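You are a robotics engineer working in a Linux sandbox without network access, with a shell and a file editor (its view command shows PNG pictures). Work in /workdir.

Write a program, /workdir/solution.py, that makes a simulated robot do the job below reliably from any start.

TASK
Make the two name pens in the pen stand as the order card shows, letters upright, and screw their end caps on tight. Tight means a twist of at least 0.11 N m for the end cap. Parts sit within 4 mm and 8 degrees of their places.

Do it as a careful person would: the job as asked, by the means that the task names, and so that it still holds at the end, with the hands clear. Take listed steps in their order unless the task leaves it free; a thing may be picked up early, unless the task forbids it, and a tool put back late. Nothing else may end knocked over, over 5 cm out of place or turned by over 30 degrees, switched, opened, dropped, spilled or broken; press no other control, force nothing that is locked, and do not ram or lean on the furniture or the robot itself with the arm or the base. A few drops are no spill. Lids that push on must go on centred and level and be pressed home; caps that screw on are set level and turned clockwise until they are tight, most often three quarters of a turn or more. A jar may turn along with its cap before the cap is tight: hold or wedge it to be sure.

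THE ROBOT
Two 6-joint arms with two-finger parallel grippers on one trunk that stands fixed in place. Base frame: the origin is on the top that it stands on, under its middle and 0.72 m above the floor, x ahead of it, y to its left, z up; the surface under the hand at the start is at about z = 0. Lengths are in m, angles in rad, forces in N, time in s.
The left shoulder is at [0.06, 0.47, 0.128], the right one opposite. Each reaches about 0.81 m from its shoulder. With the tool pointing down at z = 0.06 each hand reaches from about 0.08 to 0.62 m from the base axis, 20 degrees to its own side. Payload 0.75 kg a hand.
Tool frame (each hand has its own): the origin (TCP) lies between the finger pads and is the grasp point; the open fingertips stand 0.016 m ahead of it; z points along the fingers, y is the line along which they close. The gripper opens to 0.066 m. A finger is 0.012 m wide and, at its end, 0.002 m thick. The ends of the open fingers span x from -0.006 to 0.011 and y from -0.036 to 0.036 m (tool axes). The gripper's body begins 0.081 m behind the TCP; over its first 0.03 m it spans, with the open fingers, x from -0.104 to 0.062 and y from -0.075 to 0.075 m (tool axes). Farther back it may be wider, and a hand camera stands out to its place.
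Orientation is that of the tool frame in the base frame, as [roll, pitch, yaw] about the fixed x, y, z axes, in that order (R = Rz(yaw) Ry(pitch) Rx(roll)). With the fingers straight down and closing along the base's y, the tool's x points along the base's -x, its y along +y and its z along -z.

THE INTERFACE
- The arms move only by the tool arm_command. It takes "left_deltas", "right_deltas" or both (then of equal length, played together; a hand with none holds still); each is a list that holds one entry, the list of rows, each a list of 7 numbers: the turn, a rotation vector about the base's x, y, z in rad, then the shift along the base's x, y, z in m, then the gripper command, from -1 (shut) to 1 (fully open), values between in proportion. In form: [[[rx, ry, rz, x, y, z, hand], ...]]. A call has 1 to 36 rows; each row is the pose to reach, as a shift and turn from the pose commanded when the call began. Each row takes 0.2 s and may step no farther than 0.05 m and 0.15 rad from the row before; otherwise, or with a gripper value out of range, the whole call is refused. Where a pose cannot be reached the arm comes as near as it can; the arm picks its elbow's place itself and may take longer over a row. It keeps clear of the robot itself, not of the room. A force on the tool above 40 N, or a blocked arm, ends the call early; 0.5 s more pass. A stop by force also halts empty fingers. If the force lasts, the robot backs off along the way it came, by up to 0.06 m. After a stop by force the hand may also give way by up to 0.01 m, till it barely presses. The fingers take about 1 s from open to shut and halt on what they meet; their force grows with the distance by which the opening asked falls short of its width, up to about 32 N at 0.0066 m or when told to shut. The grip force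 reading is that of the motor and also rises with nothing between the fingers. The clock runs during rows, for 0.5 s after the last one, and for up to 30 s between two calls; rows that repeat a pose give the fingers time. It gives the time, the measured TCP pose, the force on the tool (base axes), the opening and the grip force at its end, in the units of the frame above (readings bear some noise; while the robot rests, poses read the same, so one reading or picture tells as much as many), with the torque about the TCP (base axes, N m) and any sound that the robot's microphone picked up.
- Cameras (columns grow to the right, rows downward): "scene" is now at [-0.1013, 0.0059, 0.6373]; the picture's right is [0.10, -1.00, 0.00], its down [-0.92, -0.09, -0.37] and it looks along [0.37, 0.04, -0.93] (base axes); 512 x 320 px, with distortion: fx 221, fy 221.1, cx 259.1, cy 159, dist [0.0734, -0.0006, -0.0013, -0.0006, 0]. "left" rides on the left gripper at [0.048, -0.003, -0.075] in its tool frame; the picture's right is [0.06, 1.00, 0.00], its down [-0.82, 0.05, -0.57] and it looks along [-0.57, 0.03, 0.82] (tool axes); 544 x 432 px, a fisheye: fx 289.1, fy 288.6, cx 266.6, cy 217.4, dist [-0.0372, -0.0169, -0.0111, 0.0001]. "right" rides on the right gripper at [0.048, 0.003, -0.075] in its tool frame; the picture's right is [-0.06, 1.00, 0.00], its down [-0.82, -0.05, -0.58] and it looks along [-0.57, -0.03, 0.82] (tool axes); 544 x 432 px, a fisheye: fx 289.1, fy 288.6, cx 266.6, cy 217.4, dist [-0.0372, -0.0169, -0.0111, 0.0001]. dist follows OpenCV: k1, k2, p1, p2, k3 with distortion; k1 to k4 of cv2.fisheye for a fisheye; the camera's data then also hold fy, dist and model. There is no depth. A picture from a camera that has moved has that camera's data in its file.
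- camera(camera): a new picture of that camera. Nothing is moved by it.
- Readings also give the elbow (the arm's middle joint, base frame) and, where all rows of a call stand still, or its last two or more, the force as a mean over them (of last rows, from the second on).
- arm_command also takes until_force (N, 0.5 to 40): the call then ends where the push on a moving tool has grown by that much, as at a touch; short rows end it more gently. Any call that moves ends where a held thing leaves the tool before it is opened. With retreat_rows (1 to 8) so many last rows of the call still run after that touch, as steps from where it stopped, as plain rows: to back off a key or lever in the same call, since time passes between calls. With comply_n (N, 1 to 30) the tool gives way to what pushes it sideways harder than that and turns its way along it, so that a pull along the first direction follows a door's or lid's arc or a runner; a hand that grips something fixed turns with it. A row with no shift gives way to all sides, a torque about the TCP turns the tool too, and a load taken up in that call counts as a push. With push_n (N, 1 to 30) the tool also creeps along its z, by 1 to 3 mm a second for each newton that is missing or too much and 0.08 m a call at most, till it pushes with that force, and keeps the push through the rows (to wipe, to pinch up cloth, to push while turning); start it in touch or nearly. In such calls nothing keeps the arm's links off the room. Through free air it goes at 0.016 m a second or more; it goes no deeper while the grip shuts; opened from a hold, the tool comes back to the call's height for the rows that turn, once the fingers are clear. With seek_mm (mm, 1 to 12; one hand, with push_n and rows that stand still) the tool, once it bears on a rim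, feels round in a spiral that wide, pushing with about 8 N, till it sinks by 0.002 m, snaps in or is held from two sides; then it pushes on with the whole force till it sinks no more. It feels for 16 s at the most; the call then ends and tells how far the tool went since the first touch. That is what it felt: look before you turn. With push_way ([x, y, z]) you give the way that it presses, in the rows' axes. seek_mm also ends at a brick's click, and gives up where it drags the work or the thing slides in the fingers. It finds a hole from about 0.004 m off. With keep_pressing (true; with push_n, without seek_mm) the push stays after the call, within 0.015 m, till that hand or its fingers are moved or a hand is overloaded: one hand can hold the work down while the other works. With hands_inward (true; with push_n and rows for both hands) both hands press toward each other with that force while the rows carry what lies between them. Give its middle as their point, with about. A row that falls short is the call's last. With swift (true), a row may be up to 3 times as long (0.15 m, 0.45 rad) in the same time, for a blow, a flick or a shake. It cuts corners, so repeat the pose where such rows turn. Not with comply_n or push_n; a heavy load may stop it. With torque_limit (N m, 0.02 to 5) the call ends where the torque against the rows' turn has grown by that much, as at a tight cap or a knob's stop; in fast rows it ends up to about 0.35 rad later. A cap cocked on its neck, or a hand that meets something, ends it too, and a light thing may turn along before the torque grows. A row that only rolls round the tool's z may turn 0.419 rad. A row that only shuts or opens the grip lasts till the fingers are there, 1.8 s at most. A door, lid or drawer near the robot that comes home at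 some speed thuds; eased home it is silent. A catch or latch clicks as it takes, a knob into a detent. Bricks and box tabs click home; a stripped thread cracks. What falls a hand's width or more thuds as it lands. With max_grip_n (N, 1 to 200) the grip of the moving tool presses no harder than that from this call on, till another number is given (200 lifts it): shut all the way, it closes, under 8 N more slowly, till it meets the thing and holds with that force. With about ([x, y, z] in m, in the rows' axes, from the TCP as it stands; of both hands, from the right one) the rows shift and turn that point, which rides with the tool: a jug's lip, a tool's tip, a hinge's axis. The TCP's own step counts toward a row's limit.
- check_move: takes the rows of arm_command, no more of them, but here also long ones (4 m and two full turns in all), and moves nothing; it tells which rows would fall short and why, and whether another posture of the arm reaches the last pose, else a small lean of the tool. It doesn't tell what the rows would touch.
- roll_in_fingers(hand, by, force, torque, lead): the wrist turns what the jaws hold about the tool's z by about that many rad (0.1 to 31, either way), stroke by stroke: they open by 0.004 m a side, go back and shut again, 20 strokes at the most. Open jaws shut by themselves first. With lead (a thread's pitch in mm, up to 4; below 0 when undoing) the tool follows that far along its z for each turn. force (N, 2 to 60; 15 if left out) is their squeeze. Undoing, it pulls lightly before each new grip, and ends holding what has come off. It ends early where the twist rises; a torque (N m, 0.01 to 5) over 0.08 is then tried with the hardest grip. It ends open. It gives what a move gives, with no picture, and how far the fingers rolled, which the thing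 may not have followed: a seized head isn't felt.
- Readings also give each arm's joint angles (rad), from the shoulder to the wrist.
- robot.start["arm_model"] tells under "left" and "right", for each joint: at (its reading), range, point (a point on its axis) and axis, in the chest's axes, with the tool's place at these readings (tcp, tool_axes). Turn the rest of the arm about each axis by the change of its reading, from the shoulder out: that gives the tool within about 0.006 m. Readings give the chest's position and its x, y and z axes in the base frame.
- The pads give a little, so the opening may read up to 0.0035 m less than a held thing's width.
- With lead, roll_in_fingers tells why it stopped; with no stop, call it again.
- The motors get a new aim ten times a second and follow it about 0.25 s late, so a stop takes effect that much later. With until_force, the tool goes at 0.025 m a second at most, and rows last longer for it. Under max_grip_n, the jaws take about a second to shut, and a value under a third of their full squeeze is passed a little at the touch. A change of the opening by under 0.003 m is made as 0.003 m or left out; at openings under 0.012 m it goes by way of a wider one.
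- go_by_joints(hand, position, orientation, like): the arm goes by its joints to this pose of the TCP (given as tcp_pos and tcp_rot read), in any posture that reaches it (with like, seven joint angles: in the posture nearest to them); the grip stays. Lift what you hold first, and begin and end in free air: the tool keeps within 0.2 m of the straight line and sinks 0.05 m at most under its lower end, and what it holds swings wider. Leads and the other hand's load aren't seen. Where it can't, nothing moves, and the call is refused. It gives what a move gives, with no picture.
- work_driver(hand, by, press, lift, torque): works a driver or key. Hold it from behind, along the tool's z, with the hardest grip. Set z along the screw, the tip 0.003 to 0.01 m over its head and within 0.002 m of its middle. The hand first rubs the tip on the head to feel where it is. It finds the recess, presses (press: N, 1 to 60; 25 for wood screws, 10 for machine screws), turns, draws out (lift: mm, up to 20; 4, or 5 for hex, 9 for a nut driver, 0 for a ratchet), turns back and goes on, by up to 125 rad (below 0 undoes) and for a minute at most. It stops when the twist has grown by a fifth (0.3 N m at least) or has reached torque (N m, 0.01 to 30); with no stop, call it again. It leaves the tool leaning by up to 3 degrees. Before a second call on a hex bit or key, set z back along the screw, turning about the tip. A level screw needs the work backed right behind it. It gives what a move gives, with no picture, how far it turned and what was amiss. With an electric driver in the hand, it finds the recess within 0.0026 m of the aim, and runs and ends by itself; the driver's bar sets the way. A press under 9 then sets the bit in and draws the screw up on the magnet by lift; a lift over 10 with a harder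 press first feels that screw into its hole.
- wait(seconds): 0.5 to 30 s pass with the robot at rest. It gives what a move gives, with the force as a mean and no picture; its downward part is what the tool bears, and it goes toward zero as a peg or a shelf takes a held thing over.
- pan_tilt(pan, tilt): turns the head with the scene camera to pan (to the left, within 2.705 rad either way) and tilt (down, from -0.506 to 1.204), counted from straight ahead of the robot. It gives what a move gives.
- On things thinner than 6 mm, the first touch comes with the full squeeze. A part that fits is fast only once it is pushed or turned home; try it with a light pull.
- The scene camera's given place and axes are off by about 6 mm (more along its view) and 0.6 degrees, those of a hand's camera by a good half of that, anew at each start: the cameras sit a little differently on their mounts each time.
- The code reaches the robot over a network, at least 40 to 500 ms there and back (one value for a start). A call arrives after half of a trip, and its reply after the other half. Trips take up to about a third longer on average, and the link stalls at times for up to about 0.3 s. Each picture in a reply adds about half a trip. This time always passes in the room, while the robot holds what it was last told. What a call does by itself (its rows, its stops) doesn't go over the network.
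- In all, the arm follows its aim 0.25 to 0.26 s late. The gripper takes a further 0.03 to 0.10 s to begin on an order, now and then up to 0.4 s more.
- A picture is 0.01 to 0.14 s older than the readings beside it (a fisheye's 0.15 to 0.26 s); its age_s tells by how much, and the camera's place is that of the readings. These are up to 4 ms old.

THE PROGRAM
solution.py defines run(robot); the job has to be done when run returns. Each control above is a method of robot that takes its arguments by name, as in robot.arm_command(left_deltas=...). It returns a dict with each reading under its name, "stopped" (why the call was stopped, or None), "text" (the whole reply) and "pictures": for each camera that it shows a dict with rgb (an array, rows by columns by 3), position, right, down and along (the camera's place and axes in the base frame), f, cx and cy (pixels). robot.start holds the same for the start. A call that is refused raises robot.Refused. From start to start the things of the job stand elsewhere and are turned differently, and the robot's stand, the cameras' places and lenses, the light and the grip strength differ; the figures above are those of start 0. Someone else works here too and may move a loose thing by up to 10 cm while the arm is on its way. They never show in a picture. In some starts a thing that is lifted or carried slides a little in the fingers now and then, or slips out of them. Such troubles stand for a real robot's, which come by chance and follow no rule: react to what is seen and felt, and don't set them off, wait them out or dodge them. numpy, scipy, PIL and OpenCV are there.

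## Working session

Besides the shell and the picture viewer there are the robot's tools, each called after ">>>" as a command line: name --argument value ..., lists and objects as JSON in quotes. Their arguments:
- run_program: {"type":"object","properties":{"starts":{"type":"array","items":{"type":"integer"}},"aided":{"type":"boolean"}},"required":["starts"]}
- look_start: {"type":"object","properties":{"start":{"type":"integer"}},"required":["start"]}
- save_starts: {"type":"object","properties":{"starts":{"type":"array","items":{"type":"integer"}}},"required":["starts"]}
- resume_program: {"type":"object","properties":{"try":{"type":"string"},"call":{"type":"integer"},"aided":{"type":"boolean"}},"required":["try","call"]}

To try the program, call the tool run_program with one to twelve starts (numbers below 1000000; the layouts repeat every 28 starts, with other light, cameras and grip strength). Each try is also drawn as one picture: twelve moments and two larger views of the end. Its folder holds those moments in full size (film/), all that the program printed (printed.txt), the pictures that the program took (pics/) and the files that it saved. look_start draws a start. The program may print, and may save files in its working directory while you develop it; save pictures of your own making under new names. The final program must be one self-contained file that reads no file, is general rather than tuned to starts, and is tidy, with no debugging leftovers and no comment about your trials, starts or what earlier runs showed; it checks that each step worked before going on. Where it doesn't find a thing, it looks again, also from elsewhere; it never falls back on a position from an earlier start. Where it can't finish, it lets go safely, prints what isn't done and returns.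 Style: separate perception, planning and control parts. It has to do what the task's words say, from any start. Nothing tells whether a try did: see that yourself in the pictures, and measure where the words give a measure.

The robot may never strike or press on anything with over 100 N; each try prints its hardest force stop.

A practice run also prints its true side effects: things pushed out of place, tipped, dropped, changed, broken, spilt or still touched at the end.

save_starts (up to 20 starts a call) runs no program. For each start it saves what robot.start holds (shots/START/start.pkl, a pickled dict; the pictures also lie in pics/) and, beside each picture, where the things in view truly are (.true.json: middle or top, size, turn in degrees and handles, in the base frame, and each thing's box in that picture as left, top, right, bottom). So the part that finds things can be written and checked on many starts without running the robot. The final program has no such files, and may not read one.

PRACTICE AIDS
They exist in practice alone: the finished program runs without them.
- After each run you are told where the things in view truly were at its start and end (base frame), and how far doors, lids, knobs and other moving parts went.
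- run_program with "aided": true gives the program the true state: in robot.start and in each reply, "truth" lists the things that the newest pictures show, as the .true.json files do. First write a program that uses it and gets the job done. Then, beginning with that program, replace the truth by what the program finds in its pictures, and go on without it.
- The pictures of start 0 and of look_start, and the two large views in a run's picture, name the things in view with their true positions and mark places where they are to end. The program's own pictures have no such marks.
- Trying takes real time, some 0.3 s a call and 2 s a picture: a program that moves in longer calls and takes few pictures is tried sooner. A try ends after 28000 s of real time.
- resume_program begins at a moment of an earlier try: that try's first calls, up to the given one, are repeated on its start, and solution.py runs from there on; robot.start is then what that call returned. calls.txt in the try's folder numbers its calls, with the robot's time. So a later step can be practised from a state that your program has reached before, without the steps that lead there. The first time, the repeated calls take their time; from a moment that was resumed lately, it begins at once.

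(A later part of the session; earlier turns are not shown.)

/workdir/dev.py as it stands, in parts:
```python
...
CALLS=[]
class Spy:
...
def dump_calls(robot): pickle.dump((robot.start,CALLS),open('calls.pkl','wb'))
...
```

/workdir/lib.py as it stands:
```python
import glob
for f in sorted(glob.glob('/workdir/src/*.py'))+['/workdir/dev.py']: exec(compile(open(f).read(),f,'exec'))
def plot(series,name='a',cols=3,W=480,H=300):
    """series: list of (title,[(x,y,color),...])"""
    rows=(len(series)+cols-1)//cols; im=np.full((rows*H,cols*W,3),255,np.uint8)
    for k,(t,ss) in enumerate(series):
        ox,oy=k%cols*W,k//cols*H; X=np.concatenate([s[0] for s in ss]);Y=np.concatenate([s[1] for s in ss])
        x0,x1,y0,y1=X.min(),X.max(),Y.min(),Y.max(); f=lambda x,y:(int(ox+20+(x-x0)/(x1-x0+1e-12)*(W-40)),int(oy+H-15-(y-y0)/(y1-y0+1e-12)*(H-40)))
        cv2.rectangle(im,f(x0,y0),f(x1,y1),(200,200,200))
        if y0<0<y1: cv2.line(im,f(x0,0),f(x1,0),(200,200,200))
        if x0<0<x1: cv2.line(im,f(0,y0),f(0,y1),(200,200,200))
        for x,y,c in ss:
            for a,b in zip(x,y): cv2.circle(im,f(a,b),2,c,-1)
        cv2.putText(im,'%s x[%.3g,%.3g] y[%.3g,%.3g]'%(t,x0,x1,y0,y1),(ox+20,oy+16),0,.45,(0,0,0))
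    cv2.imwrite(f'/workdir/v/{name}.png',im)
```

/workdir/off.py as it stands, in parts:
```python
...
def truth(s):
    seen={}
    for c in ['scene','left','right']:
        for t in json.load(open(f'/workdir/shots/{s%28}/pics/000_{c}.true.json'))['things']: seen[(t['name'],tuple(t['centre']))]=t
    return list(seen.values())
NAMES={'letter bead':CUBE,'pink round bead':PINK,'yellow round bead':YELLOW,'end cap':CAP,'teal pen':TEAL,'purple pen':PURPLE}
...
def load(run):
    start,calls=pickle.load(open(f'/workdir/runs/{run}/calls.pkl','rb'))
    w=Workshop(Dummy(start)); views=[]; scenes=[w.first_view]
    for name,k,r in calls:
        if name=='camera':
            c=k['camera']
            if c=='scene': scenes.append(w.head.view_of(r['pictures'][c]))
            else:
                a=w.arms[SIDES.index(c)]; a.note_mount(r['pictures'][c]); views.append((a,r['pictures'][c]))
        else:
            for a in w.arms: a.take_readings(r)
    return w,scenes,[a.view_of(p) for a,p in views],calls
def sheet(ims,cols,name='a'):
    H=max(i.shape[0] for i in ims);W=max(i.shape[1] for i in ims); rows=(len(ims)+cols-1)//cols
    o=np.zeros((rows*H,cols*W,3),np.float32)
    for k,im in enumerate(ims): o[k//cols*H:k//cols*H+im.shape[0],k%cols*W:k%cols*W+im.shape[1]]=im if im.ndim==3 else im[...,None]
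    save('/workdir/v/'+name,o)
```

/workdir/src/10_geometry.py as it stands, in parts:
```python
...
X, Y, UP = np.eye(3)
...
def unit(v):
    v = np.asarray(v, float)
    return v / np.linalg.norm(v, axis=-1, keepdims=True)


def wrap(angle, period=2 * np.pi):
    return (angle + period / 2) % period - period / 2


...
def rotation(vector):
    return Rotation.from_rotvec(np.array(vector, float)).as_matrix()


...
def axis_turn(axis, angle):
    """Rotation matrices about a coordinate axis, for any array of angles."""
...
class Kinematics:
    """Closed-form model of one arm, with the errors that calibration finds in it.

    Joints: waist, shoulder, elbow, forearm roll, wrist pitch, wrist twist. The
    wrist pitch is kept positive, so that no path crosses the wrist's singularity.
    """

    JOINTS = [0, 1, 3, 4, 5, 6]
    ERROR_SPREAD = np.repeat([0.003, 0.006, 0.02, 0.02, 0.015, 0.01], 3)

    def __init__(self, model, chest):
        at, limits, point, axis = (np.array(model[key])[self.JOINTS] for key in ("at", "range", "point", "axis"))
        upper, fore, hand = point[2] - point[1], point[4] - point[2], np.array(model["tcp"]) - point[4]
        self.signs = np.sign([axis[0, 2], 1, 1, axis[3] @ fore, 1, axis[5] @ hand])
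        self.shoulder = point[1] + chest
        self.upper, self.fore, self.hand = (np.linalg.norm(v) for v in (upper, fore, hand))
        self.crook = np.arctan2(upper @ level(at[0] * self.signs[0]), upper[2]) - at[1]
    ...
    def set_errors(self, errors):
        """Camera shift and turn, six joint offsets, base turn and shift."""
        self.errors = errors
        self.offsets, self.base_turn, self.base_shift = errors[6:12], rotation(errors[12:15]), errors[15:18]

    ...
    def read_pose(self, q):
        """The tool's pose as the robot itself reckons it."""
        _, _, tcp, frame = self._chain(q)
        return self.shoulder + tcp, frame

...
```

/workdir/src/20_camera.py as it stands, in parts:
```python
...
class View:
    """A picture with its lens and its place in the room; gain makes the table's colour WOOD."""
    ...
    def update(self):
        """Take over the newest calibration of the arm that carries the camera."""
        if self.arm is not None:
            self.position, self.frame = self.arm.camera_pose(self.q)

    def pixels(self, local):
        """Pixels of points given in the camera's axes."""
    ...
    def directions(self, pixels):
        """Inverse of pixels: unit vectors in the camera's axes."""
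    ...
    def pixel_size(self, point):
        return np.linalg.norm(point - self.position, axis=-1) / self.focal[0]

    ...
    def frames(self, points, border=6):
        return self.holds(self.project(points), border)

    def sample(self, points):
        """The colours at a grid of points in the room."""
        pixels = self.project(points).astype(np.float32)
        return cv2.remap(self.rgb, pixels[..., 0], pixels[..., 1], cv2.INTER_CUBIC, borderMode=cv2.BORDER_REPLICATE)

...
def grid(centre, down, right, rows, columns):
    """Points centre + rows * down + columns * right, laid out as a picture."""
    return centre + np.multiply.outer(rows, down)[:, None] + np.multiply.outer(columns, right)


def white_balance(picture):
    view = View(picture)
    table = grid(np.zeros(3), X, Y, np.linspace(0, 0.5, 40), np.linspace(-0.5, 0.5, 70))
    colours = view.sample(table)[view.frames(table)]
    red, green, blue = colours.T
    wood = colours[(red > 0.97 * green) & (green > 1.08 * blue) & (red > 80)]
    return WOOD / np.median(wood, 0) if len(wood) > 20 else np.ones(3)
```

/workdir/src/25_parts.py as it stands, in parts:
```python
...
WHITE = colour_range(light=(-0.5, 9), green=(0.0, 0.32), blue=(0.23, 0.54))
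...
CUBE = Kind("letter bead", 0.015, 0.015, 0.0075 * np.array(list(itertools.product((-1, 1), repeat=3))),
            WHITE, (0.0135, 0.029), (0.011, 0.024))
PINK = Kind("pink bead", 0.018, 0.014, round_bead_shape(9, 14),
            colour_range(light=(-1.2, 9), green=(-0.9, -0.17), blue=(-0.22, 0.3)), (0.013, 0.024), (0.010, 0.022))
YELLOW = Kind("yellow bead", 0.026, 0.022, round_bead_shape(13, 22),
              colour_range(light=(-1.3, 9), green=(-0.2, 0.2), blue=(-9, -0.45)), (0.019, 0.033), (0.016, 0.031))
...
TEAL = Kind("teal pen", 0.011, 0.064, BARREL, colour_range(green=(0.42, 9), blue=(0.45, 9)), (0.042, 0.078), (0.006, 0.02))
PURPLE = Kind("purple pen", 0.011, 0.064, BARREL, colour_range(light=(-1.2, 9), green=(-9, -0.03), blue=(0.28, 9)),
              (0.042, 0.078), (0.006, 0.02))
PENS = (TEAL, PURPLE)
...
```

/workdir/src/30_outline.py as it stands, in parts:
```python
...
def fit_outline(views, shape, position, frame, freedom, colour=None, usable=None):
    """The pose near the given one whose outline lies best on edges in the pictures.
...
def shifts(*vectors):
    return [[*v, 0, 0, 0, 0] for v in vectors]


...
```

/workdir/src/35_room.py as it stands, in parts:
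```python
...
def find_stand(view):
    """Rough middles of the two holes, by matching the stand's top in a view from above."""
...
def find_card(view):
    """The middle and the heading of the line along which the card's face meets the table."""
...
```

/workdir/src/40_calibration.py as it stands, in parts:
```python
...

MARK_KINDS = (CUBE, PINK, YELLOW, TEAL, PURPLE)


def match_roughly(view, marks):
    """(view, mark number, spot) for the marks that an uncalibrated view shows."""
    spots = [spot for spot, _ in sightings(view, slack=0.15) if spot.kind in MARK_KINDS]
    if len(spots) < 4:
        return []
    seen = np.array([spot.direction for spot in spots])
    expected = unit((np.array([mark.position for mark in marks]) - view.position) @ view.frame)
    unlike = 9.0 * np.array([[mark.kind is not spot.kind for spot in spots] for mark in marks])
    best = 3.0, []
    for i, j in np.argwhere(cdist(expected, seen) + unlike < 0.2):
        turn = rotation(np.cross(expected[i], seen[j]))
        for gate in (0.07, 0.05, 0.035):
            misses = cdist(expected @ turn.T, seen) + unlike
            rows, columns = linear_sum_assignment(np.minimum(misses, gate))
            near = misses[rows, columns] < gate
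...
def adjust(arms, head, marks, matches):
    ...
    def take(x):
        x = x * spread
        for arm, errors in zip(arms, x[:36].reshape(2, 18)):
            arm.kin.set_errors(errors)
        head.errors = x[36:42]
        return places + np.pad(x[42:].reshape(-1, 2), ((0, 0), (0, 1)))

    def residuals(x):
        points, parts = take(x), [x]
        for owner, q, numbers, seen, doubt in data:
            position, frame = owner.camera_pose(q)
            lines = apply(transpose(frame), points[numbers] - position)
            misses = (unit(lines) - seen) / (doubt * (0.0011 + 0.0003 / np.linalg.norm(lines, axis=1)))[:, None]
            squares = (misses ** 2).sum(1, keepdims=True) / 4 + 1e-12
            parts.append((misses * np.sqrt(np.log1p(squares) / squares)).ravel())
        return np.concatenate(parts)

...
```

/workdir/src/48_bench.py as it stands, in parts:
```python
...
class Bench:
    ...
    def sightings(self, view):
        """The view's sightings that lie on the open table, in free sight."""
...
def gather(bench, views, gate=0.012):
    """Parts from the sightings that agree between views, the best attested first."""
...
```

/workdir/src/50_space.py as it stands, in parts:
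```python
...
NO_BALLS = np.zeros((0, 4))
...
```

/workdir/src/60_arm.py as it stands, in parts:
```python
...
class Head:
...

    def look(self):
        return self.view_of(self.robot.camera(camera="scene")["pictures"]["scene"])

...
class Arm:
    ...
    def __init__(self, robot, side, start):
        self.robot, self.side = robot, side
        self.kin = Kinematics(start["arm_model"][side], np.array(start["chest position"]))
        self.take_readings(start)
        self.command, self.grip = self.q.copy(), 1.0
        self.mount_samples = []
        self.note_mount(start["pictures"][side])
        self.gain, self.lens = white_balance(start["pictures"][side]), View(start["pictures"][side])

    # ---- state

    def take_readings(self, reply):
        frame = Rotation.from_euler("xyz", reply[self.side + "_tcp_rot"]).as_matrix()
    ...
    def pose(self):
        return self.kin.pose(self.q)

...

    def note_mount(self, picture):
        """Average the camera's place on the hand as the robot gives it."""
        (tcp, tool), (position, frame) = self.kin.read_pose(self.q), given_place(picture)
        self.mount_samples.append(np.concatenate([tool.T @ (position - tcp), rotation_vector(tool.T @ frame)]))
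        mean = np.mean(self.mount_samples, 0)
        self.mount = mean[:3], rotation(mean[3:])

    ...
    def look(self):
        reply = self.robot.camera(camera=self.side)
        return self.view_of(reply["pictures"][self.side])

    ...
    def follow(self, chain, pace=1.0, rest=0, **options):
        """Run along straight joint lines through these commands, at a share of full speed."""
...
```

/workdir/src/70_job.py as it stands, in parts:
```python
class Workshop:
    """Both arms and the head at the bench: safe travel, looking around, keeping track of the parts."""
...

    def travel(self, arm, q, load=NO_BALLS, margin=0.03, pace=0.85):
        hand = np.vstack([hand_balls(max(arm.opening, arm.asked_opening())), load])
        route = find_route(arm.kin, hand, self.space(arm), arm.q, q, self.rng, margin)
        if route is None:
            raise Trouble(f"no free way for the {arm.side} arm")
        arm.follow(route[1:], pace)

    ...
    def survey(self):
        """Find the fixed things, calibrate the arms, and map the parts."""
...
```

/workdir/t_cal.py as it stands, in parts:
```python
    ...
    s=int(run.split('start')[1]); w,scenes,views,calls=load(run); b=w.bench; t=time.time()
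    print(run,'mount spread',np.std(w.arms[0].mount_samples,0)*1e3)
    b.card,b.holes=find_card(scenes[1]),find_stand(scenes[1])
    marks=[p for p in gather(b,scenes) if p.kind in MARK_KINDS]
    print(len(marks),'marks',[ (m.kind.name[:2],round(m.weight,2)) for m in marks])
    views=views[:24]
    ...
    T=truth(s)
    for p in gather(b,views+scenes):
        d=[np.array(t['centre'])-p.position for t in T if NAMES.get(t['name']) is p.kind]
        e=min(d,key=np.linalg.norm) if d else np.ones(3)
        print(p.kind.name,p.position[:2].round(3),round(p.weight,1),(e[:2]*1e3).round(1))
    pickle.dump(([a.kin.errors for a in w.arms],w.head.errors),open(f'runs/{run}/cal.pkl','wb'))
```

View /workdir/v/a.png

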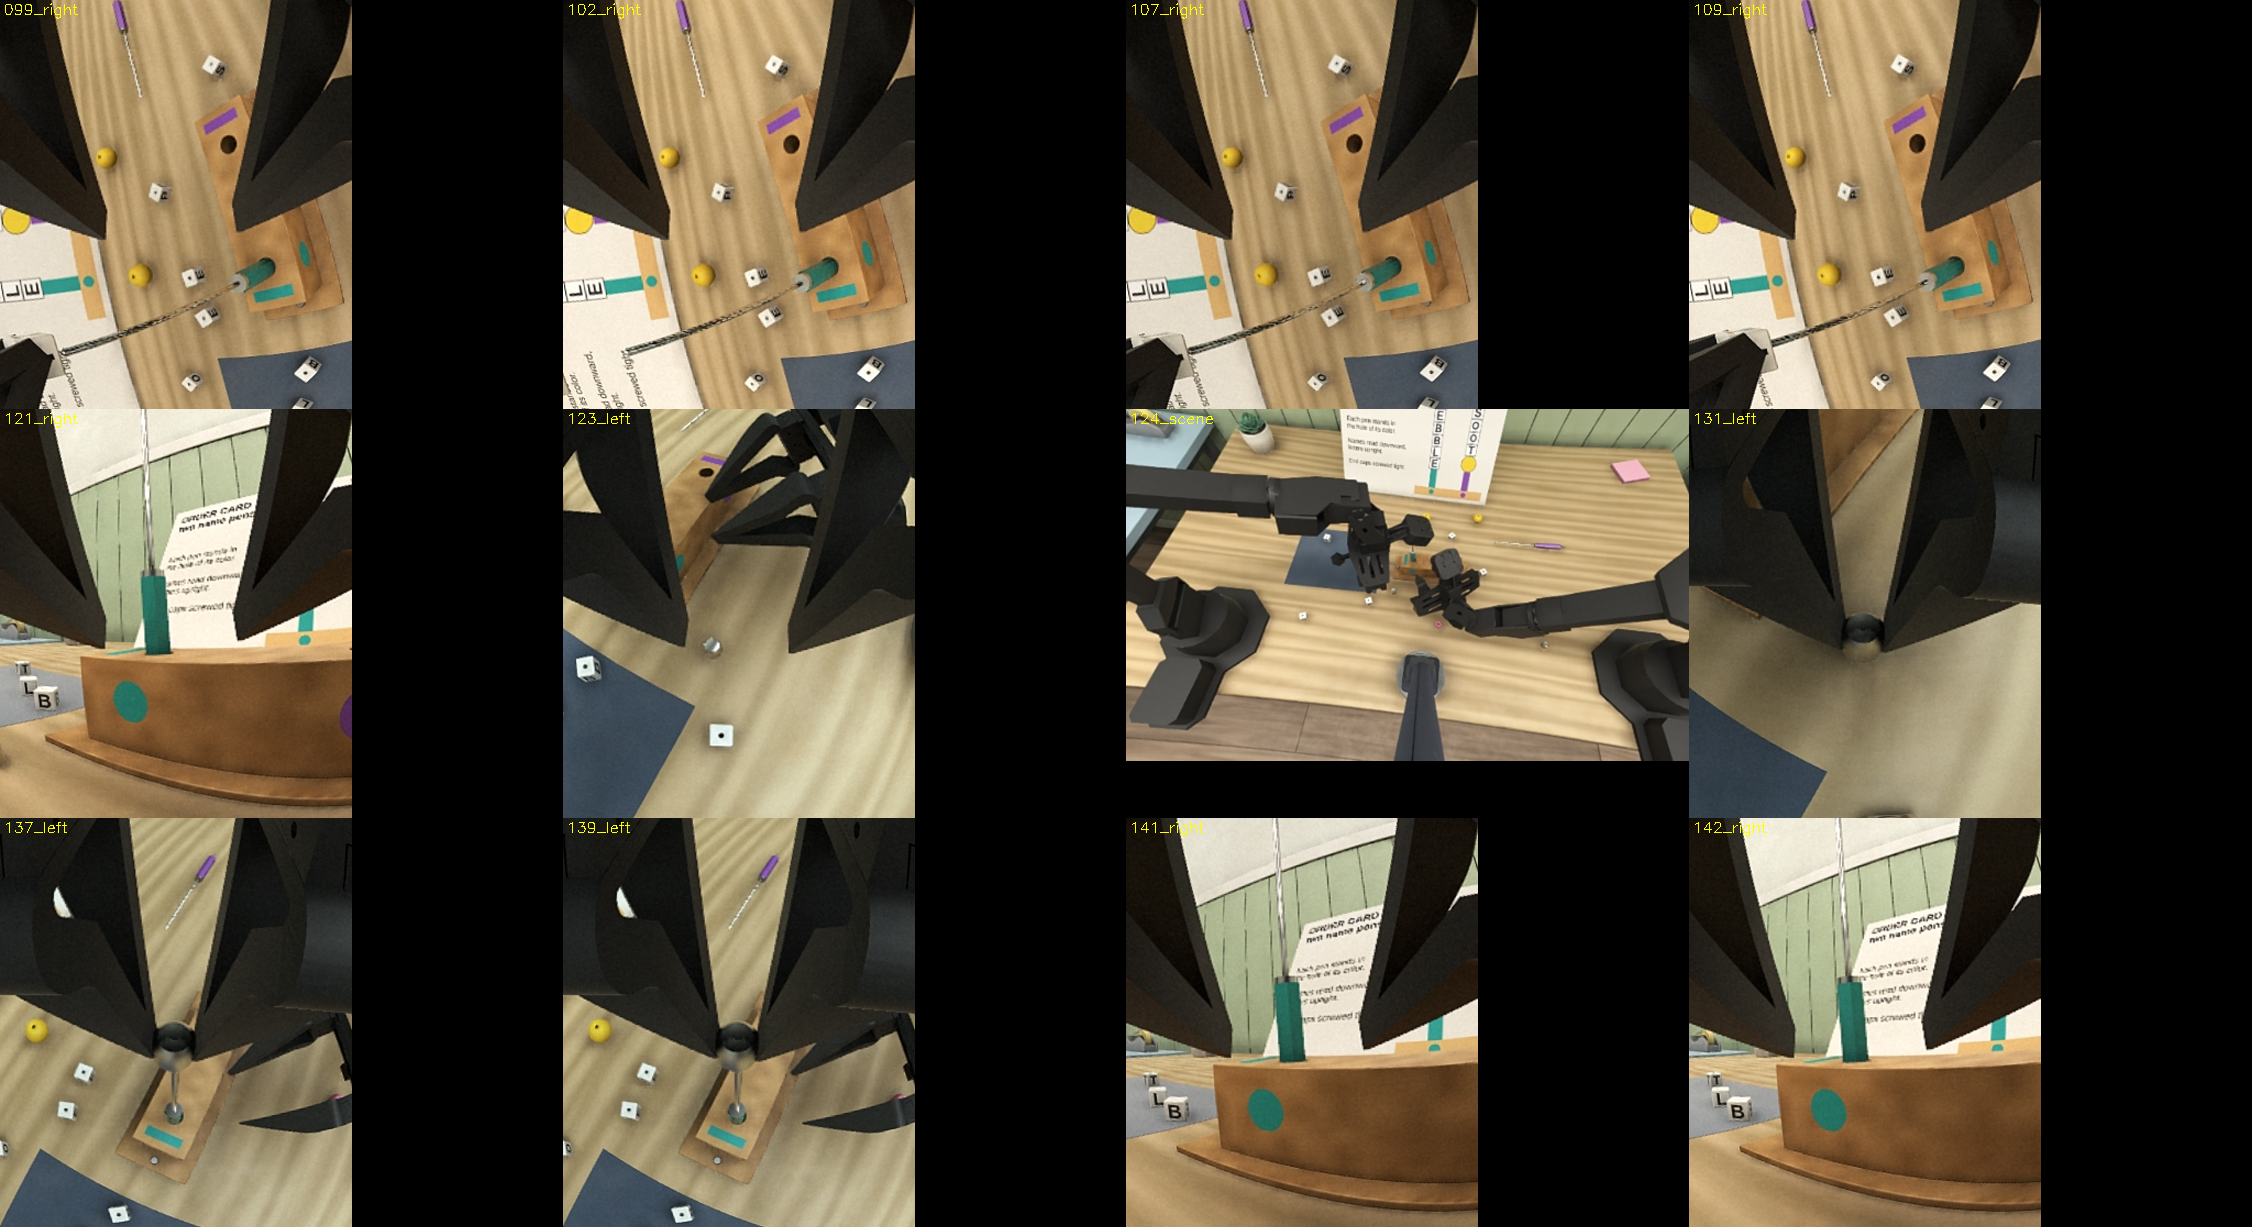

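```bash
cd /workdir; python3 - <<'E'
import re
def sub(f,a,b):
    s=open(f).read(); assert s.count(a)==1,(f,a,s.count(a)); open(f,'w').write(s.replace(a,b))
sub('src/10_geometry.py','np.repeat([0.003, 0.006, 0.02, 0.02, 0.015, 0.01], 3)','np.repeat([0.003, 0.005, 0.015, 0.05, 0.012, 0.005], 3)')
sub('src/40_calibration.py','''MARK_KINDS = (CUBE, PINK, YELLOW, TEAL, PURPLE)

''','''MARK_KINDS = (CUBE, PINK, YELLOW, TEAL, PURPLE)
FINGERTIPS = np.array([[0.0095, -0.033, 0.016], [0.0095, 0.033, 0.016]])    # their near corners, wide open


def find_fingertips(arm, views):
    """The directions in which the hand's camera sees the corners of its open fingers."""
    backdrop = np.percentile([view.rgb.mean(2) for view in views], 80, axis=0)
    corners = []
    for tip in FINGERTIPS:
        column, row = arm.lens.pixels((tip - arm.mount[0]) @ arm.mount[1]).astype(int) - 40
        patch = cv2.resize(backdrop[row:row + 80, column:column + 80], None, fx=4, fy=4, interpolation=cv2.INTER_CUBIC)
        rows, columns = np.nonzero(patch < np.percentile(patch, [2, 90]).mean())
        best = np.argmin(rows + 0.6 * np.sign(tip[1]) * columns)
        corners.append([column + (columns[best] - 1.5) / 4, row + (rows[best] - 1.5) / 4])
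    return arm.lens.directions(corners)

''')
sub('src/40_calibration.py','''        points, parts = take(x), [x]
''','''        points, parts = take(x), [x]
        for arm in arms:
            position, frame = arm.camera_in_hand()
            parts.append((unit((FINGERTIPS - position) @ frame) - arm.fingertips).ravel() / 0.002)
''')
sub('src/60_arm.py','''        self.mount_samples = []
        self.note_mount(start["pictures"][side])
        self.gain, self.lens = white_balance(start["pictures"][side]), View(start["pictures"][side])
''','''        self.gain, self.lens = white_balance(start["pictures"][side]), View(start["pictures"][side])
        tcp, tool = self.kin.read_pose(self.q)
        self.mount = (self.lens.position - tcp) @ tool, tool.T @ self.lens.frame
        self.fingertips = None
''')
s=open('src/60_arm.py').read()
i=s.index('    def note_mount'); j=s.index('    def look(self):\n        reply')
s=s[:i]+'''    def camera_in_hand(self):
        return self.mount[0] + self.kin.errors[:3], self.mount[1] @ rotation(self.kin.errors[3:6])

    def camera_pose(self, q):
        (position, frame), (shift, turn) = self.kin.pose(q), self.camera_in_hand()
        return position + frame @ shift, frame @ turn

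'''+s[j:]
open('src/60_arm.py','w').write(s)
sub('off.py',' a.note_mount(r[\'pictures\'][c]);','')
sub('src/70_job.py','def travel(self, arm, q, load=NO_BALLS, margin=0.03, pace=0.85):','def travel(self, arm, q, load=NO_BALLS, margin=0.03, pace=0.85, rest=2):')
sub('src/70_job.py','arm.follow(route[1:], pace)','arm.follow(route[1:], pace, rest)')
sub('t_cal.py',"print(run,'mount spread',np.std(w.arms[0].mount_samples,0)*1e3)","for a in w.arms: a.fingertips=find_fingertips(a,[v for v in views if v.arm is a])")
sub('t_cal.py',"print(len(marks),'marks',[ (m.kind.name[:2],round(m.weight,2)) for m in marks])","")
s=open('t_cal.py').read(); i=s.index('    for p in gather(b,views+scenes):'); j=s.index('    pickle.dump')
s=s[:i]+'''    E=[]
    for p in gather(b,views+scenes):
        d=[np.array(t['centre'])-p.position for t in T if NAMES.get(t['name']) is p.kind]
        e=min(d,key=np.linalg.norm) if d else np.ones(3)
        if p.kind not in PENS and p.weight>1 and np.linalg.norm(e)<.01: E.append(e[:2]*1e3)
    print(len(E),np.mean(E,0),np.std(E,0))
'''+s[j:]
open('t_cal.py','w').write(s)
E
cat > exp/s1.py <<'E'
def run(robot):
    robot=Spy(robot); t=time.time()
    try:
        w=Workshop(robot); w.survey(); print(len(CALLS),time.time()-t)
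    finally: dump_calls(robot)
E
./mk.sh exp/s1.py; python3 t_cal.py 036_start3 036_start0 036_start7
```

```text
[0, 0, 5, 7, 8, 4, 4, 7, 11, 6, 9, 5, 0, 0, 0, 5, 5, 6, 8, 6, 6, 6, 0, 5] 3.093041181564331
3.841808557510376
22 151 px res [0.7768 1.9592 3.5758] 4.711307764053345
15 146 px res [0.7369 1.8457 3.1542] 5.244943857192993
[   0.4    6.1    1.4    0.7    8.6    3.3    0.4   10.2  -14.3   -2.1    9.7 -103.8    3.8   -8.3    0.2    0.     5.5   -3.1]
[ -0.    1.3  -2.7   1.5   0.1   2.1 -13.8  -3.  -17.   70.6  26.3 -11.6  -2.5  13.2  -8.8   1.4  -3.6  -0.1]
[ 3.4396  1.499  -4.9941  6.5428 -1.2955 -1.962 ]
14 [-1.9417 -2.7016] [1.7952 2.0119]
[7, 6, 6, 5, 4, 6, 9, 5, 5, 6, 0, 4, 0, 8, 5, 6, 0, 6, 12, 0, 8, 5, 5, 0] 2.9081664085388184
3.9131898880004883
17 148 px res [ 1.3101  4.9637 11.8127] 5.262890100479126
15 124 px res [1.0676 3.0744 6.4041] 6.136104106903076
[ -2.8   1.4   4.8  -8.4  -4.7  -2.9  -1.4 -18.3   8.   -8.1 -50.6  34.6  -5.  -10.6  -0.9   0.2   2.   -9.2]
[  2.8   2.6   0.1  -2.   -0.9  -1.4 -11.  -10.6 -12.1  -4.7  32.8  30.1 -13.9  16.7  -7.    1.   -1.3   3.1]
[ -0.4096   1.4251  -3.3545  -1.7432  14.0313 -12.6344]
13 [-5.1166  1.6121] [2.2221 2.5431]
[9, 7, 10, 0, 6, 5, 0, 5, 5, 5, 8, 0, 0, 0, 7, 5, 0, 0, 5, 5, 0, 0, 9, 0] 3.0925378799438477
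4.802490472793579
15 128 px res [0.781  1.3134 3.1464] 5.375283241271973
15 129 px res [0.8025 1.5886 2.6846] 5.867796421051025
[ -2.7  -1.5  -1.5  -0.6   2.4   2.5  -7.5  -4.5  -0.   34.9 -24.1  32.4   0.9   2.3  -4.8  -0.2  -1.2  -2.4]
[ -1.4  -1.7   4.1   4.4  -2.2   3.2   1.7   7.4  -0.9 -25.2  -5.9  36.7 -10.4  -3.    1.1   0.1   1.6   4. ]
[  0.2949  -1.8858  -4.4518  -2.9083  15.1112 -10.7424]
13 [-2.5016  0.5438] [1.2091 1.1564]
```

>>> run_program --starts '[3,12]' --aided true

```text
start 3: the program ran to its end; ended at 132 s after 58 calls; force stops 0; side effects: none; picture: runs/038_start3/film.png
truly, at the start (base frame, m): teal pen middle [0.16, -0.124, 0.006], turned 158.0 degrees; letter bead middle [0.197, 0.517, 0.008], turned 28.0 degrees; letter bead middle [0.366, 0.292, 0.008], turned 151.0 degrees; letter bead middle [0.416, 0.495, 0.008], turned 88.0 degrees; letter bead middle [0.329, 0.127, 0.008], turned -16.0 degrees; letter bead middle [0.106, 0.342, 0.008], turned 19.0 degrees; letter bead middle [0.131, 0.044, 0.008], turned 68.0 degrees; pink round bead middle [0.031, -0.211, 0.007], turned 7.0 degrees; purple pen middle [0.282, -0.136, 0.006], turned 173.0 degrees; yellow round bead middle [0.196, -0.281, 0.011], turned -52.0 degrees; letter bead middle [0.324, 0.288, 0.008], turned 96.0 degrees; letter bead middle [0.105, 0.09, 0.008], turned 17.0 degrees; letter bead middle [0.071, 0.285, 0.008], turned -16.0 degrees; letter bead middle [0.289, 0.11, 0.008], turned -54.0 degrees; yellow round bead middle [0.055, -0.071, 0.011], turned -103.0 degrees; end cap middle [0.152, -0.286, 0.007], turned -67.0 degrees
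truly, at the end (base frame, m): teal pen middle [0.16, -0.124, 0.006], turned 158.0 degrees; letter bead middle [0.197, 0.517, 0.008], turned 28.0 degrees; letter bead middle [0.366, 0.292, 0.008], turned 151.0 degrees; letter bead middle [0.416, 0.495, 0.008], turned 88.0 degrees; letter bead middle [0.329, 0.127, 0.008], turned -16.0 degrees; letter bead middle [0.106, 0.342, 0.008], turned 19.0 degrees; letter bead middle [0.131, 0.044, 0.008], turned 68.0 degrees; pink round bead middle [0.031, -0.211, 0.007], turned 7.0 degrees; purple pen middle [0.282, -0.136, 0.006], turned 173.0 degrees; yellow round bead middle [0.196, -0.281, 0.011], turned -52.0 degrees; letter bead middle [0.324, 0.288, 0.008], turned 96.0 degrees; letter bead middle [0.105, 0.09, 0.008], turned 17.0 degrees; letter bead middle [0.071, 0.285, 0.008], turned -16.0 degrees; letter bead middle [0.289, 0.11, 0.008], turned -54.0 degrees; yellow round bead middle [0.055, -0.071, 0.011], turned -103.0 degrees; end cap middle [0.152, -0.286, 0.007], turned -67.0 degrees
58 79.83372259140015

start 12: the program ran to its end; ended at 119 s after 56 calls; force stops 0; side effects: none; picture: runs/038_start12/film.png
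truly, at the start (base frame, m): teal pen middle [0.23, -0.195, 0.006], turned -160.0 degrees; letter bead middle [0.34, 0.145, 0.008], turned -89.0 degrees; letter bead middle [0.268, 0.323, 0.008], turned 79.0 degrees; letter bead middle [0.262, 0.228, 0.008], turned -61.0 degrees; letter bead middle [0.263, 0.37, 0.008], turned 10.0 degrees; letter bead middle [0.39, 0.173, 0.008], turned 150.0 degrees; letter bead middle [0.354, 0.291, 0.008], turned -154.0 degrees; pink round bead middle [0.338, 0.182, 0.007], turned 122.0 degrees; purple pen middle [0.446, -0.171, 0.006], turned 179.0 degrees; yellow round bead middle [0.144, -0.141, 0.011], turned -133.0 degrees; letter bead middle [0.428, 0.149, 0.008], turned 16.0 degrees; letter bead middle [0.399, 0.065, 0.008], turned -48.0 degrees; letter bead middle [0.099, 0.024, 0.008], turned 108.0 degrees; letter bead middle [0.157, 0.071, 0.008], turned 51.0 degrees; yellow round bead middle [0.256, -0.063, 0.011], turned -146.0 degrees; end cap middle [0.222, 0.045, 0.007], turned 158.0 degrees
truly, at the end (base frame, m): teal pen middle [0.23, -0.195, 0.006], turned -160.0 degrees; letter bead middle [0.34, 0.145, 0.008], turned -89.0 degrees; letter bead middle [0.268, 0.323, 0.008], turned 79.0 degrees; letter bead middle [0.262, 0.228, 0.008], turned -61.0 degrees; letter bead middle [0.263, 0.37, 0.008], turned 10.0 degrees; letter bead middle [0.39, 0.173, 0.008], turned 150.0 degrees; letter bead middle [0.354, 0.291, 0.008], turned -154.0 degrees; pink round bead middle [0.338, 0.182, 0.007], turned 122.0 degrees; purple pen middle [0.446, -0.171, 0.006], turned 179.0 degrees; yellow round bead middle [0.144, -0.141, 0.011], turned -133.0 degrees; letter bead middle [0.428, 0.149, 0.008], turned 16.0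 degrees; letter bead middle [0.399, 0.065, 0.008], turned -48.0 degrees; letter bead middle [0.099, 0.024, 0.008], turned 108.0 degrees; letter bead middle [0.157, 0.071, 0.008], turned 51.0 degrees; yellow round bead middle [0.256, -0.063, 0.011], turned -146.0 degrees; end cap middle [0.222, 0.045, 0.007], turned 158.0 degrees
56 73.45441055297852
```

```bash
cd /workdir; python3 t_cal.py 038_start3 038_start12
```

```text
[8, 6, 5, 8, 4, 6, 0, 6, 5, 7, 7, 6, 4, 0, 6, 8, 0, 8, 5, 5, 0, 0, 5, 0] 3.238456964492798
3.794053077697754
20 142 px res [0.5457 1.0864 2.5898] 4.890925168991089
15 146 px res [0.5538 1.0618 2.176 ] 6.259878635406494
[   0.5    6.7    2.2   -4.     3.8    1.2    0.5    9.6   -6.2   -0.7    5.5 -105.1   -0.9  -13.2    0.3   -1.5    3.5   -4.9]
[  0.1   2.   -2.3  -1.4  -2.1  -0.2 -13.8   3.8 -17.2  72.6  24.1 -10.8  -2.9   7.6  -8.8   1.1  -3.7   1.9]
[ 0.0859 -2.7215 -3.6487 -0.4299  2.4018 -2.2634]
14 [-0.6379 -2.3071] [0.8237 1.1868]
[10, 6, 6, 11, 10, 8, 9, 9, 7, 10, 6, 8, 0, 0, 0, 5, 0, 8, 0, 0, 6, 5, 6, 7] 3.400083303451538
4.463844060897827
22 161 px res [0.7485 1.7954 2.7253] 5.176410675048828
16 157 px res [0.7483 1.6548 3.1052] 5.923148155212402
[  3.5   1.   -0.2  -9.1   6.1  -1.4   5.1  15.4  -3.1  11.2  13.2   0.8   7.4 -15.    3.3   1.4   2.3  -0.4]
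[  1.5   0.4   6.7  -2.4   2.1   5.    1.7  -6.6  -2.5  31.1 -55.6 -49.8 -11.6   6.2   1.1  -2.1  -0.5   3.8]
[ 3.9987 -2.7305 -1.9805 -7.0887 -1.1212 -3.6641]
14 [-3.8474 -5.4256] [1.5985 1.0903]
```

```bash
cd /workdir; cat >> off.py <<'E'
def calibrated(run):
    w,scenes,views,calls=load(run); e,h=pickle.load(open(f'/workdir/runs/{run}/cal.pkl','rb'))
    for a,x in zip(w.arms,e): a.kin.set_errors(x)
    w.head.errors=h
    for v in views+scenes: v.update()
    w.bench.card,w.bench.holes=find_card(scenes[1]),find_stand(scenes[1])
    return w,scenes,views,calls
E
cat > t_let.py <<'E'
from off import *
ims=[]
for run in ['038_start3','038_start12']:
    s=int(run.split('start')[1]); w,scenes,views,calls=calibrated(run); parts=gather(w.bench,views)
    T=[t for t in truth(s) if t['name']=='letter bead']
    if not ims: print(T[0])
    for t in T:
        p=min([p for p in parts if p.kind is CUBE],key=lambda p:np.linalg.norm(p.position-t['centre'])); F=axis_turn(2,np.radians(t['yaw_deg'] if 'yaw_deg' in t else t['turn']))
        c=[]
        for v in views:
            if not v.frames(p.position,15): continue
            if not any(np.linalg.norm(pl-p.position)<.006 for sp,pl in sightings(v)): continue
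            for n in (F[:,0],F[:,1],-F[:,0],-F[:,1]): c.append((unit(v.position-p.position)@n/v.pixel_size(p.position),v,n))
        c.sort(key=lambda x:-x[0]); row=[]
        for q,v,n in c[:3]:
            f=fit_outline([v],CUBE.shape,p.position,F,shifts(X*.003,Y*.003),WHITE)
            u=np.linspace(-.01,.01,70); im=v.sample(grid(f.position+n*.0075,-UP,np.cross(UP,n),u,u)); cv2.putText(im,'%d'%(q*.015),(0,10),0,.4,(255,0,0)); row.append(im)
        ims.append(np.vstack(row))
sheet(ims,10)
E
python3 t_let.py
```

```text
{'name': 'letter bead', 'centre': [0.197, 0.517, 0.008], 'size': [0.015, 0.015, 0.015], 'yaw': 28.0, 'tilt': 0, 'foot_top_z': [0.0, 0.015]}Traceback (most recent call last):
  File "/workdir/t_let.py", line 8, in <module>
    p=min([p for p in parts if p.kind is CUBE],key=lambda p:np.linalg.norm(p.position-t['centre'])); F=axis_turn(2,np.radians(t['yaw_deg'] if 'yaw_deg' in t else t['turn']))
                                                                                                                                                                  ~^^^^^^^^
KeyError: 'turn'
```

```bash
cd /workdir; sed -i "s/t\['yaw_deg'\] if 'yaw_deg' in t else t\['turn'\]/t['yaw']/; /if not ims: print/d" t_let.py; python3 t_let.py; python3 -c "
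import cv2; im=cv2.imread('v/a.png'); cv2.imwrite('v/a.png',cv2.resize(im,None,fx=1.6,fy=1.6))"
```

```text
(no output)
```

View /workdir/v/a.png

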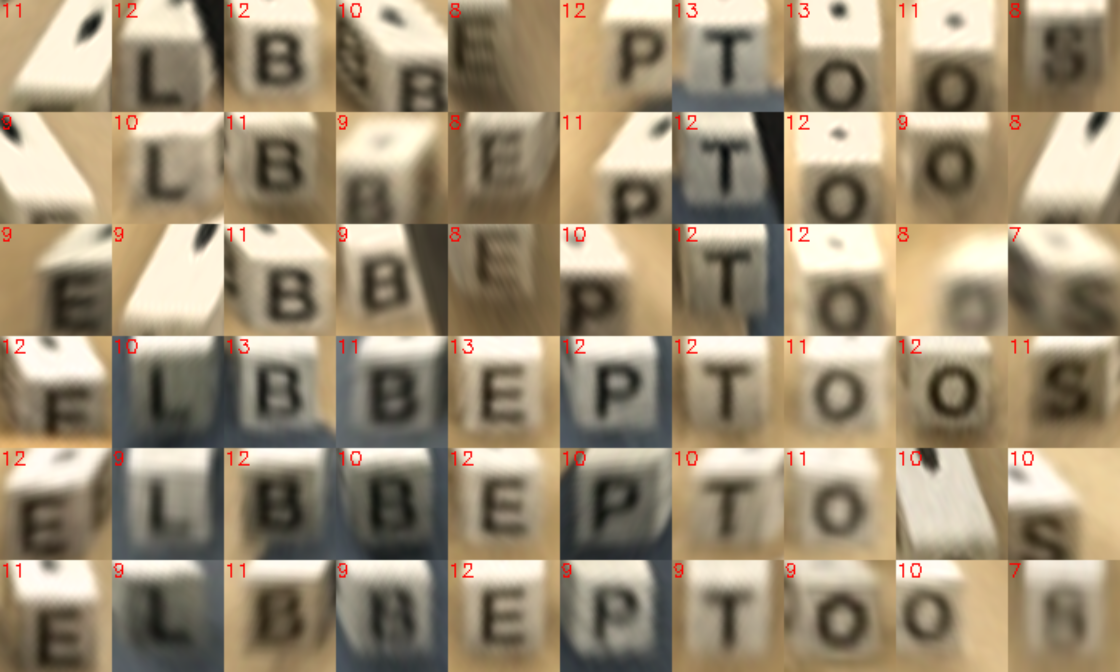

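```bash
cd /workdir; cat > src/45_letters.py <<'E'


# ---- Letter beads: their faces, and what is written on them

LETTERS = "PEBLSOT"
FACE_STEP, FACE_RADIUS = 0.0004, 26    # faces are compared as pictures of 53 by 53 steps


def arc(x, y, half_width, half_height, start, end):
    angles = np.radians(np.linspace(start, end, 16))
    return [*zip(x + half_width * np.cos(angles), y + half_height * np.sin(angles))]


# Middle lines of the letters' strokes, in mm from the middle of the face, y up.
STROKES = {
    "P": [[(-2.4, -4.4), (-2.4, 3.7), *arc(0.7, 1.5, 2.3, 2.2, 90, -90), (-2.4, -0.7)]],
    "E": [[(3.3, 3.7), (-2.4, 3.7), (-2.4, -3.7), (3.5, -3.7)], [(-2.4, 0.1), (3.0, 0.1)]],
    "B": [[(-2.7, 0.1), (-2.7, 3.7), *arc(0.6, 1.9, 2.0, 1.8, 90, -90), (-2.7, 0.1)],
          [(-2.7, 0.1), (-2.7, -3.7), *arc(0.8, -1.8, 2.2, 1.9, -90, 90)]],
    "L": [[(-2.2, 4.4), (-2.2, -3.7), (3.3, -3.7)]],
    "S": [arc(0, 2.0, 2.5, 1.8, 15, 255) + arc(0, -1.9, 2.8, 1.9, 75, -170)],
    "O": [arc(0, 0, 3.5, 3.8, 0, 180) + arc(0, 0, 3.5, 3.8, 180, 360)],
    "T": [[(-3.7, 3.7), (3.7, 3.7)], [(0, 3.7), (0, -4.4)]],
}
E
cat > t_top2.py <<'E'
from off import *
def top_templates():
    u=np.arange(-26,27)*.0004; g=grid(np.zeros(3),X,Y,u,u); out=[]
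    for yaw in np.radians(np.arange(0,90,5)):
        l=g@axis_turn(2,yaw); e=np.abs(l[...,:2]).max(-1); r=np.linalg.norm(l,axis=-1)
        out.append((np.clip((.0073-e)/.0008+.5,0,1)-1.3*np.clip((.0018-r)/.0008+.5,0,1)).astype(np.float32))
    return out
TT=top_templates()
def peak(s):
    i,j=np.unravel_index(s[1:-1,1:-1].argmax(),s[1:-1,1:-1].shape); i+=1;j+=1
    f=lambda a,b,c:np.clip(.5*(a-c)/min(a-2*b+c,-1e-9),-1,1)
    return s[i,j],np.array([i+f(*s[i-1:i+2,j]),j+f(*s[i,j-1:j+2])])-(np.array(s.shape)-1)/2
def top(v,p,reach=.008):
    n=26+int(reach/.0004); u=np.arange(-n,n+1)*.0004; im=np.sqrt(v.sample(grid(p+UP*.0075,X,Y,u,u))[...,2].clip(0))
    r=[peak(cv2.matchTemplate(im,t,cv2.TM_CCOEFF_NORMED)) for t in TT]; k=np.argmax([a for a,b in r])
    return r[k][0],p+np.append(r[k][1]*.0004,0),k*5
if __name__=='__main__':
  for run in ['038_start3','038_start12']:
    s=int(run.split('start')[1]); w,scenes,views,calls=calibrated(run); parts=gather(w.bench,views)
    for t in [t for t in truth(s) if t['name']=='letter bead']:
        p=min([p for p in parts if p.kind is CUBE],key=lambda p:np.linalg.norm(p.position-t['centre'])); o=[]
        for v in views:
            if v.pixel_size(p.position)<.0012 and any(np.linalg.norm(pl-p.position)<.006 for sp,pl in sightings(v)):
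                sc,q,y=top(v,p.position); o.append('%.2f(%.1f,%.1f)%d'%(sc,*(q-p.position)[:2]*1e3,wrap(y-t['yaw'],90)))
        print(' '.join(o))
E
python3 t_top2.py
```

```text
0.94(-0.3,1.9)2 0.79(-2.4,-8.0)2 0.86(5.0,-1.3)2 0.87(1.9,5.6)-3
0.92(0.4,4.9)-1 0.48(-4.3,8.0)39 0.85(-5.0,2.5)-1 0.91(1.4,6.7)-1
0.87(-4.8,1.3)-3 0.94(-2.0,-2.8)2 0.85(-3.5,-2.6)2 0.95(-0.9,-1.1)-3 0.88(-5.8,4.0)2
0.91(-0.1,4.1)1 0.88(-5.2,0.9)1 0.63(-2.7,6.7)16 0.88(-4.3,5.9)1 0.90(-3.1,2.0)1
0.95(-2.1,-3.0)1 0.94(0.6,-2.6)1 0.92(3.2,-1.7)1 0.93(-0.4,-1.5)1
0.62(5.6,7.3)-28 0.89(2.0,-7.4)-3 0.88(-0.9,2.4)2 0.84(-2.7,6.7)-3 0.87(0.9,4.5)-3 0.85(2.5,3.5)-3 0.88(0.6,-6.0)2 0.91(0.4,-3.2)2
0.95(2.3,-1.7)-1 0.91(-1.6,-0.2)-1 0.92(2.6,1.6)-1 0.74(-1.8,1.4)-1 0.86(-4.1,-0.5)-1 0.91(3.5,3.5)-1
0.83(7.5,4.2)-2 0.64(2.8,-8.0)-2 0.95(-0.2,1.0)-2 0.94(-1.9,5.7)-2 0.90(1.3,3.6)-2 0.82(3.0,2.1)-2 0.87(1.4,-7.7)3 0.90(1.0,-4.3)-2
0.75(8.0,-1.3)1 0.94(-0.5,-0.5)1 0.85(2.0,-0.9)1 0.80(3.7,-2.0)1
0.91(1.2,4.2)-1 0.89(-4.5,1.0)-1 0.91(-3.3,6.7)-1 0.93(-2.2,2.0)-1
0.94(-3.6,0.3)-1 0.91(-4.5,4.8)-1 0.91(-0.1,5.8)-1 0.92(0.4,0.9)-1 0.93(-2.3,-2.0)-1 0.88(-5.2,3.0)-1 0.89(-3.8,3.8)-1 0.88(-3.6,5.8)-1 0.94(-2.9,-1.4)-1
0.88(-1.0,-3.1)1 0.95(-1.1,-0.9)1 0.95(2.2,0.7)1 0.88(2.7,-3.4)1 0.93(-0.6,-0.6)1 0.95(1.4,-0.1)1
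0.90(-0.3,-3.3)1 0.89(-2.0,-1.9)1 0.91(-0.2,0.5)1 0.82(3.6,1.6)1 0.86(4.7,-3.1)1 0.94(-0.7,-0.6)1 0.90(-1.6,-2.0)1 0.54(-1.1,0.9)-34 0.93(-0.2,2.1)1 0.91(0.9,-5.8)1
0.94(-0.4,-1.8)0 0.94(2.4,-0.2)0 0.90(2.9,-3.3)0 0.93(0.1,-1.4)0 0.95(1.7,-1.0)0
0.92(-3.1,-0.8)0 0.88(-4.3,2.7)0 0.88(-0.3,3.8)0 0.96(0.1,-0.9)0 0.90(-1.8,-2.5)0 0.90(-3.8,2.4)0 0.90(-0.8,2.9)0 0.86(-3.5,4.0)0 0.90(-3.6,-3.4)0
0.89(-1.7,0.3)4 0.95(0.7,0.7)-1 0.88(-2.3,1.9)4
0.91(-2.4,-0.4)-1 0.90(-0.3,4.5)-1 0.90(-1.4,-2.1)-1 0.85(-3.8,2.7)-1 0.84(-2.9,4.0)-1 0.91(-3.7,-2.7)-1
0.93(-2.8,-0.0)3 0.85(0.0,7.4)3 0.93(-1.4,-2.4)3 0.82(-6.0,3.8)3 0.79(-2.8,6.3)-2 0.93(-1.7,-1.2)3
0.90(5.1,0.8)2 0.86(3.0,6.4)2 0.92(-0.3,1.0)2 0.93(0.1,-4.6)2 0.94(-0.7,-5.1)2
0.91(3.1,0.3)4 0.76(-0.5,1.8)4 0.52(8.0,2.3)24 0.84(1.3,4.9)-1 0.93(-1.4,0.8)-1 0.89(2.5,-1.2)-1
```

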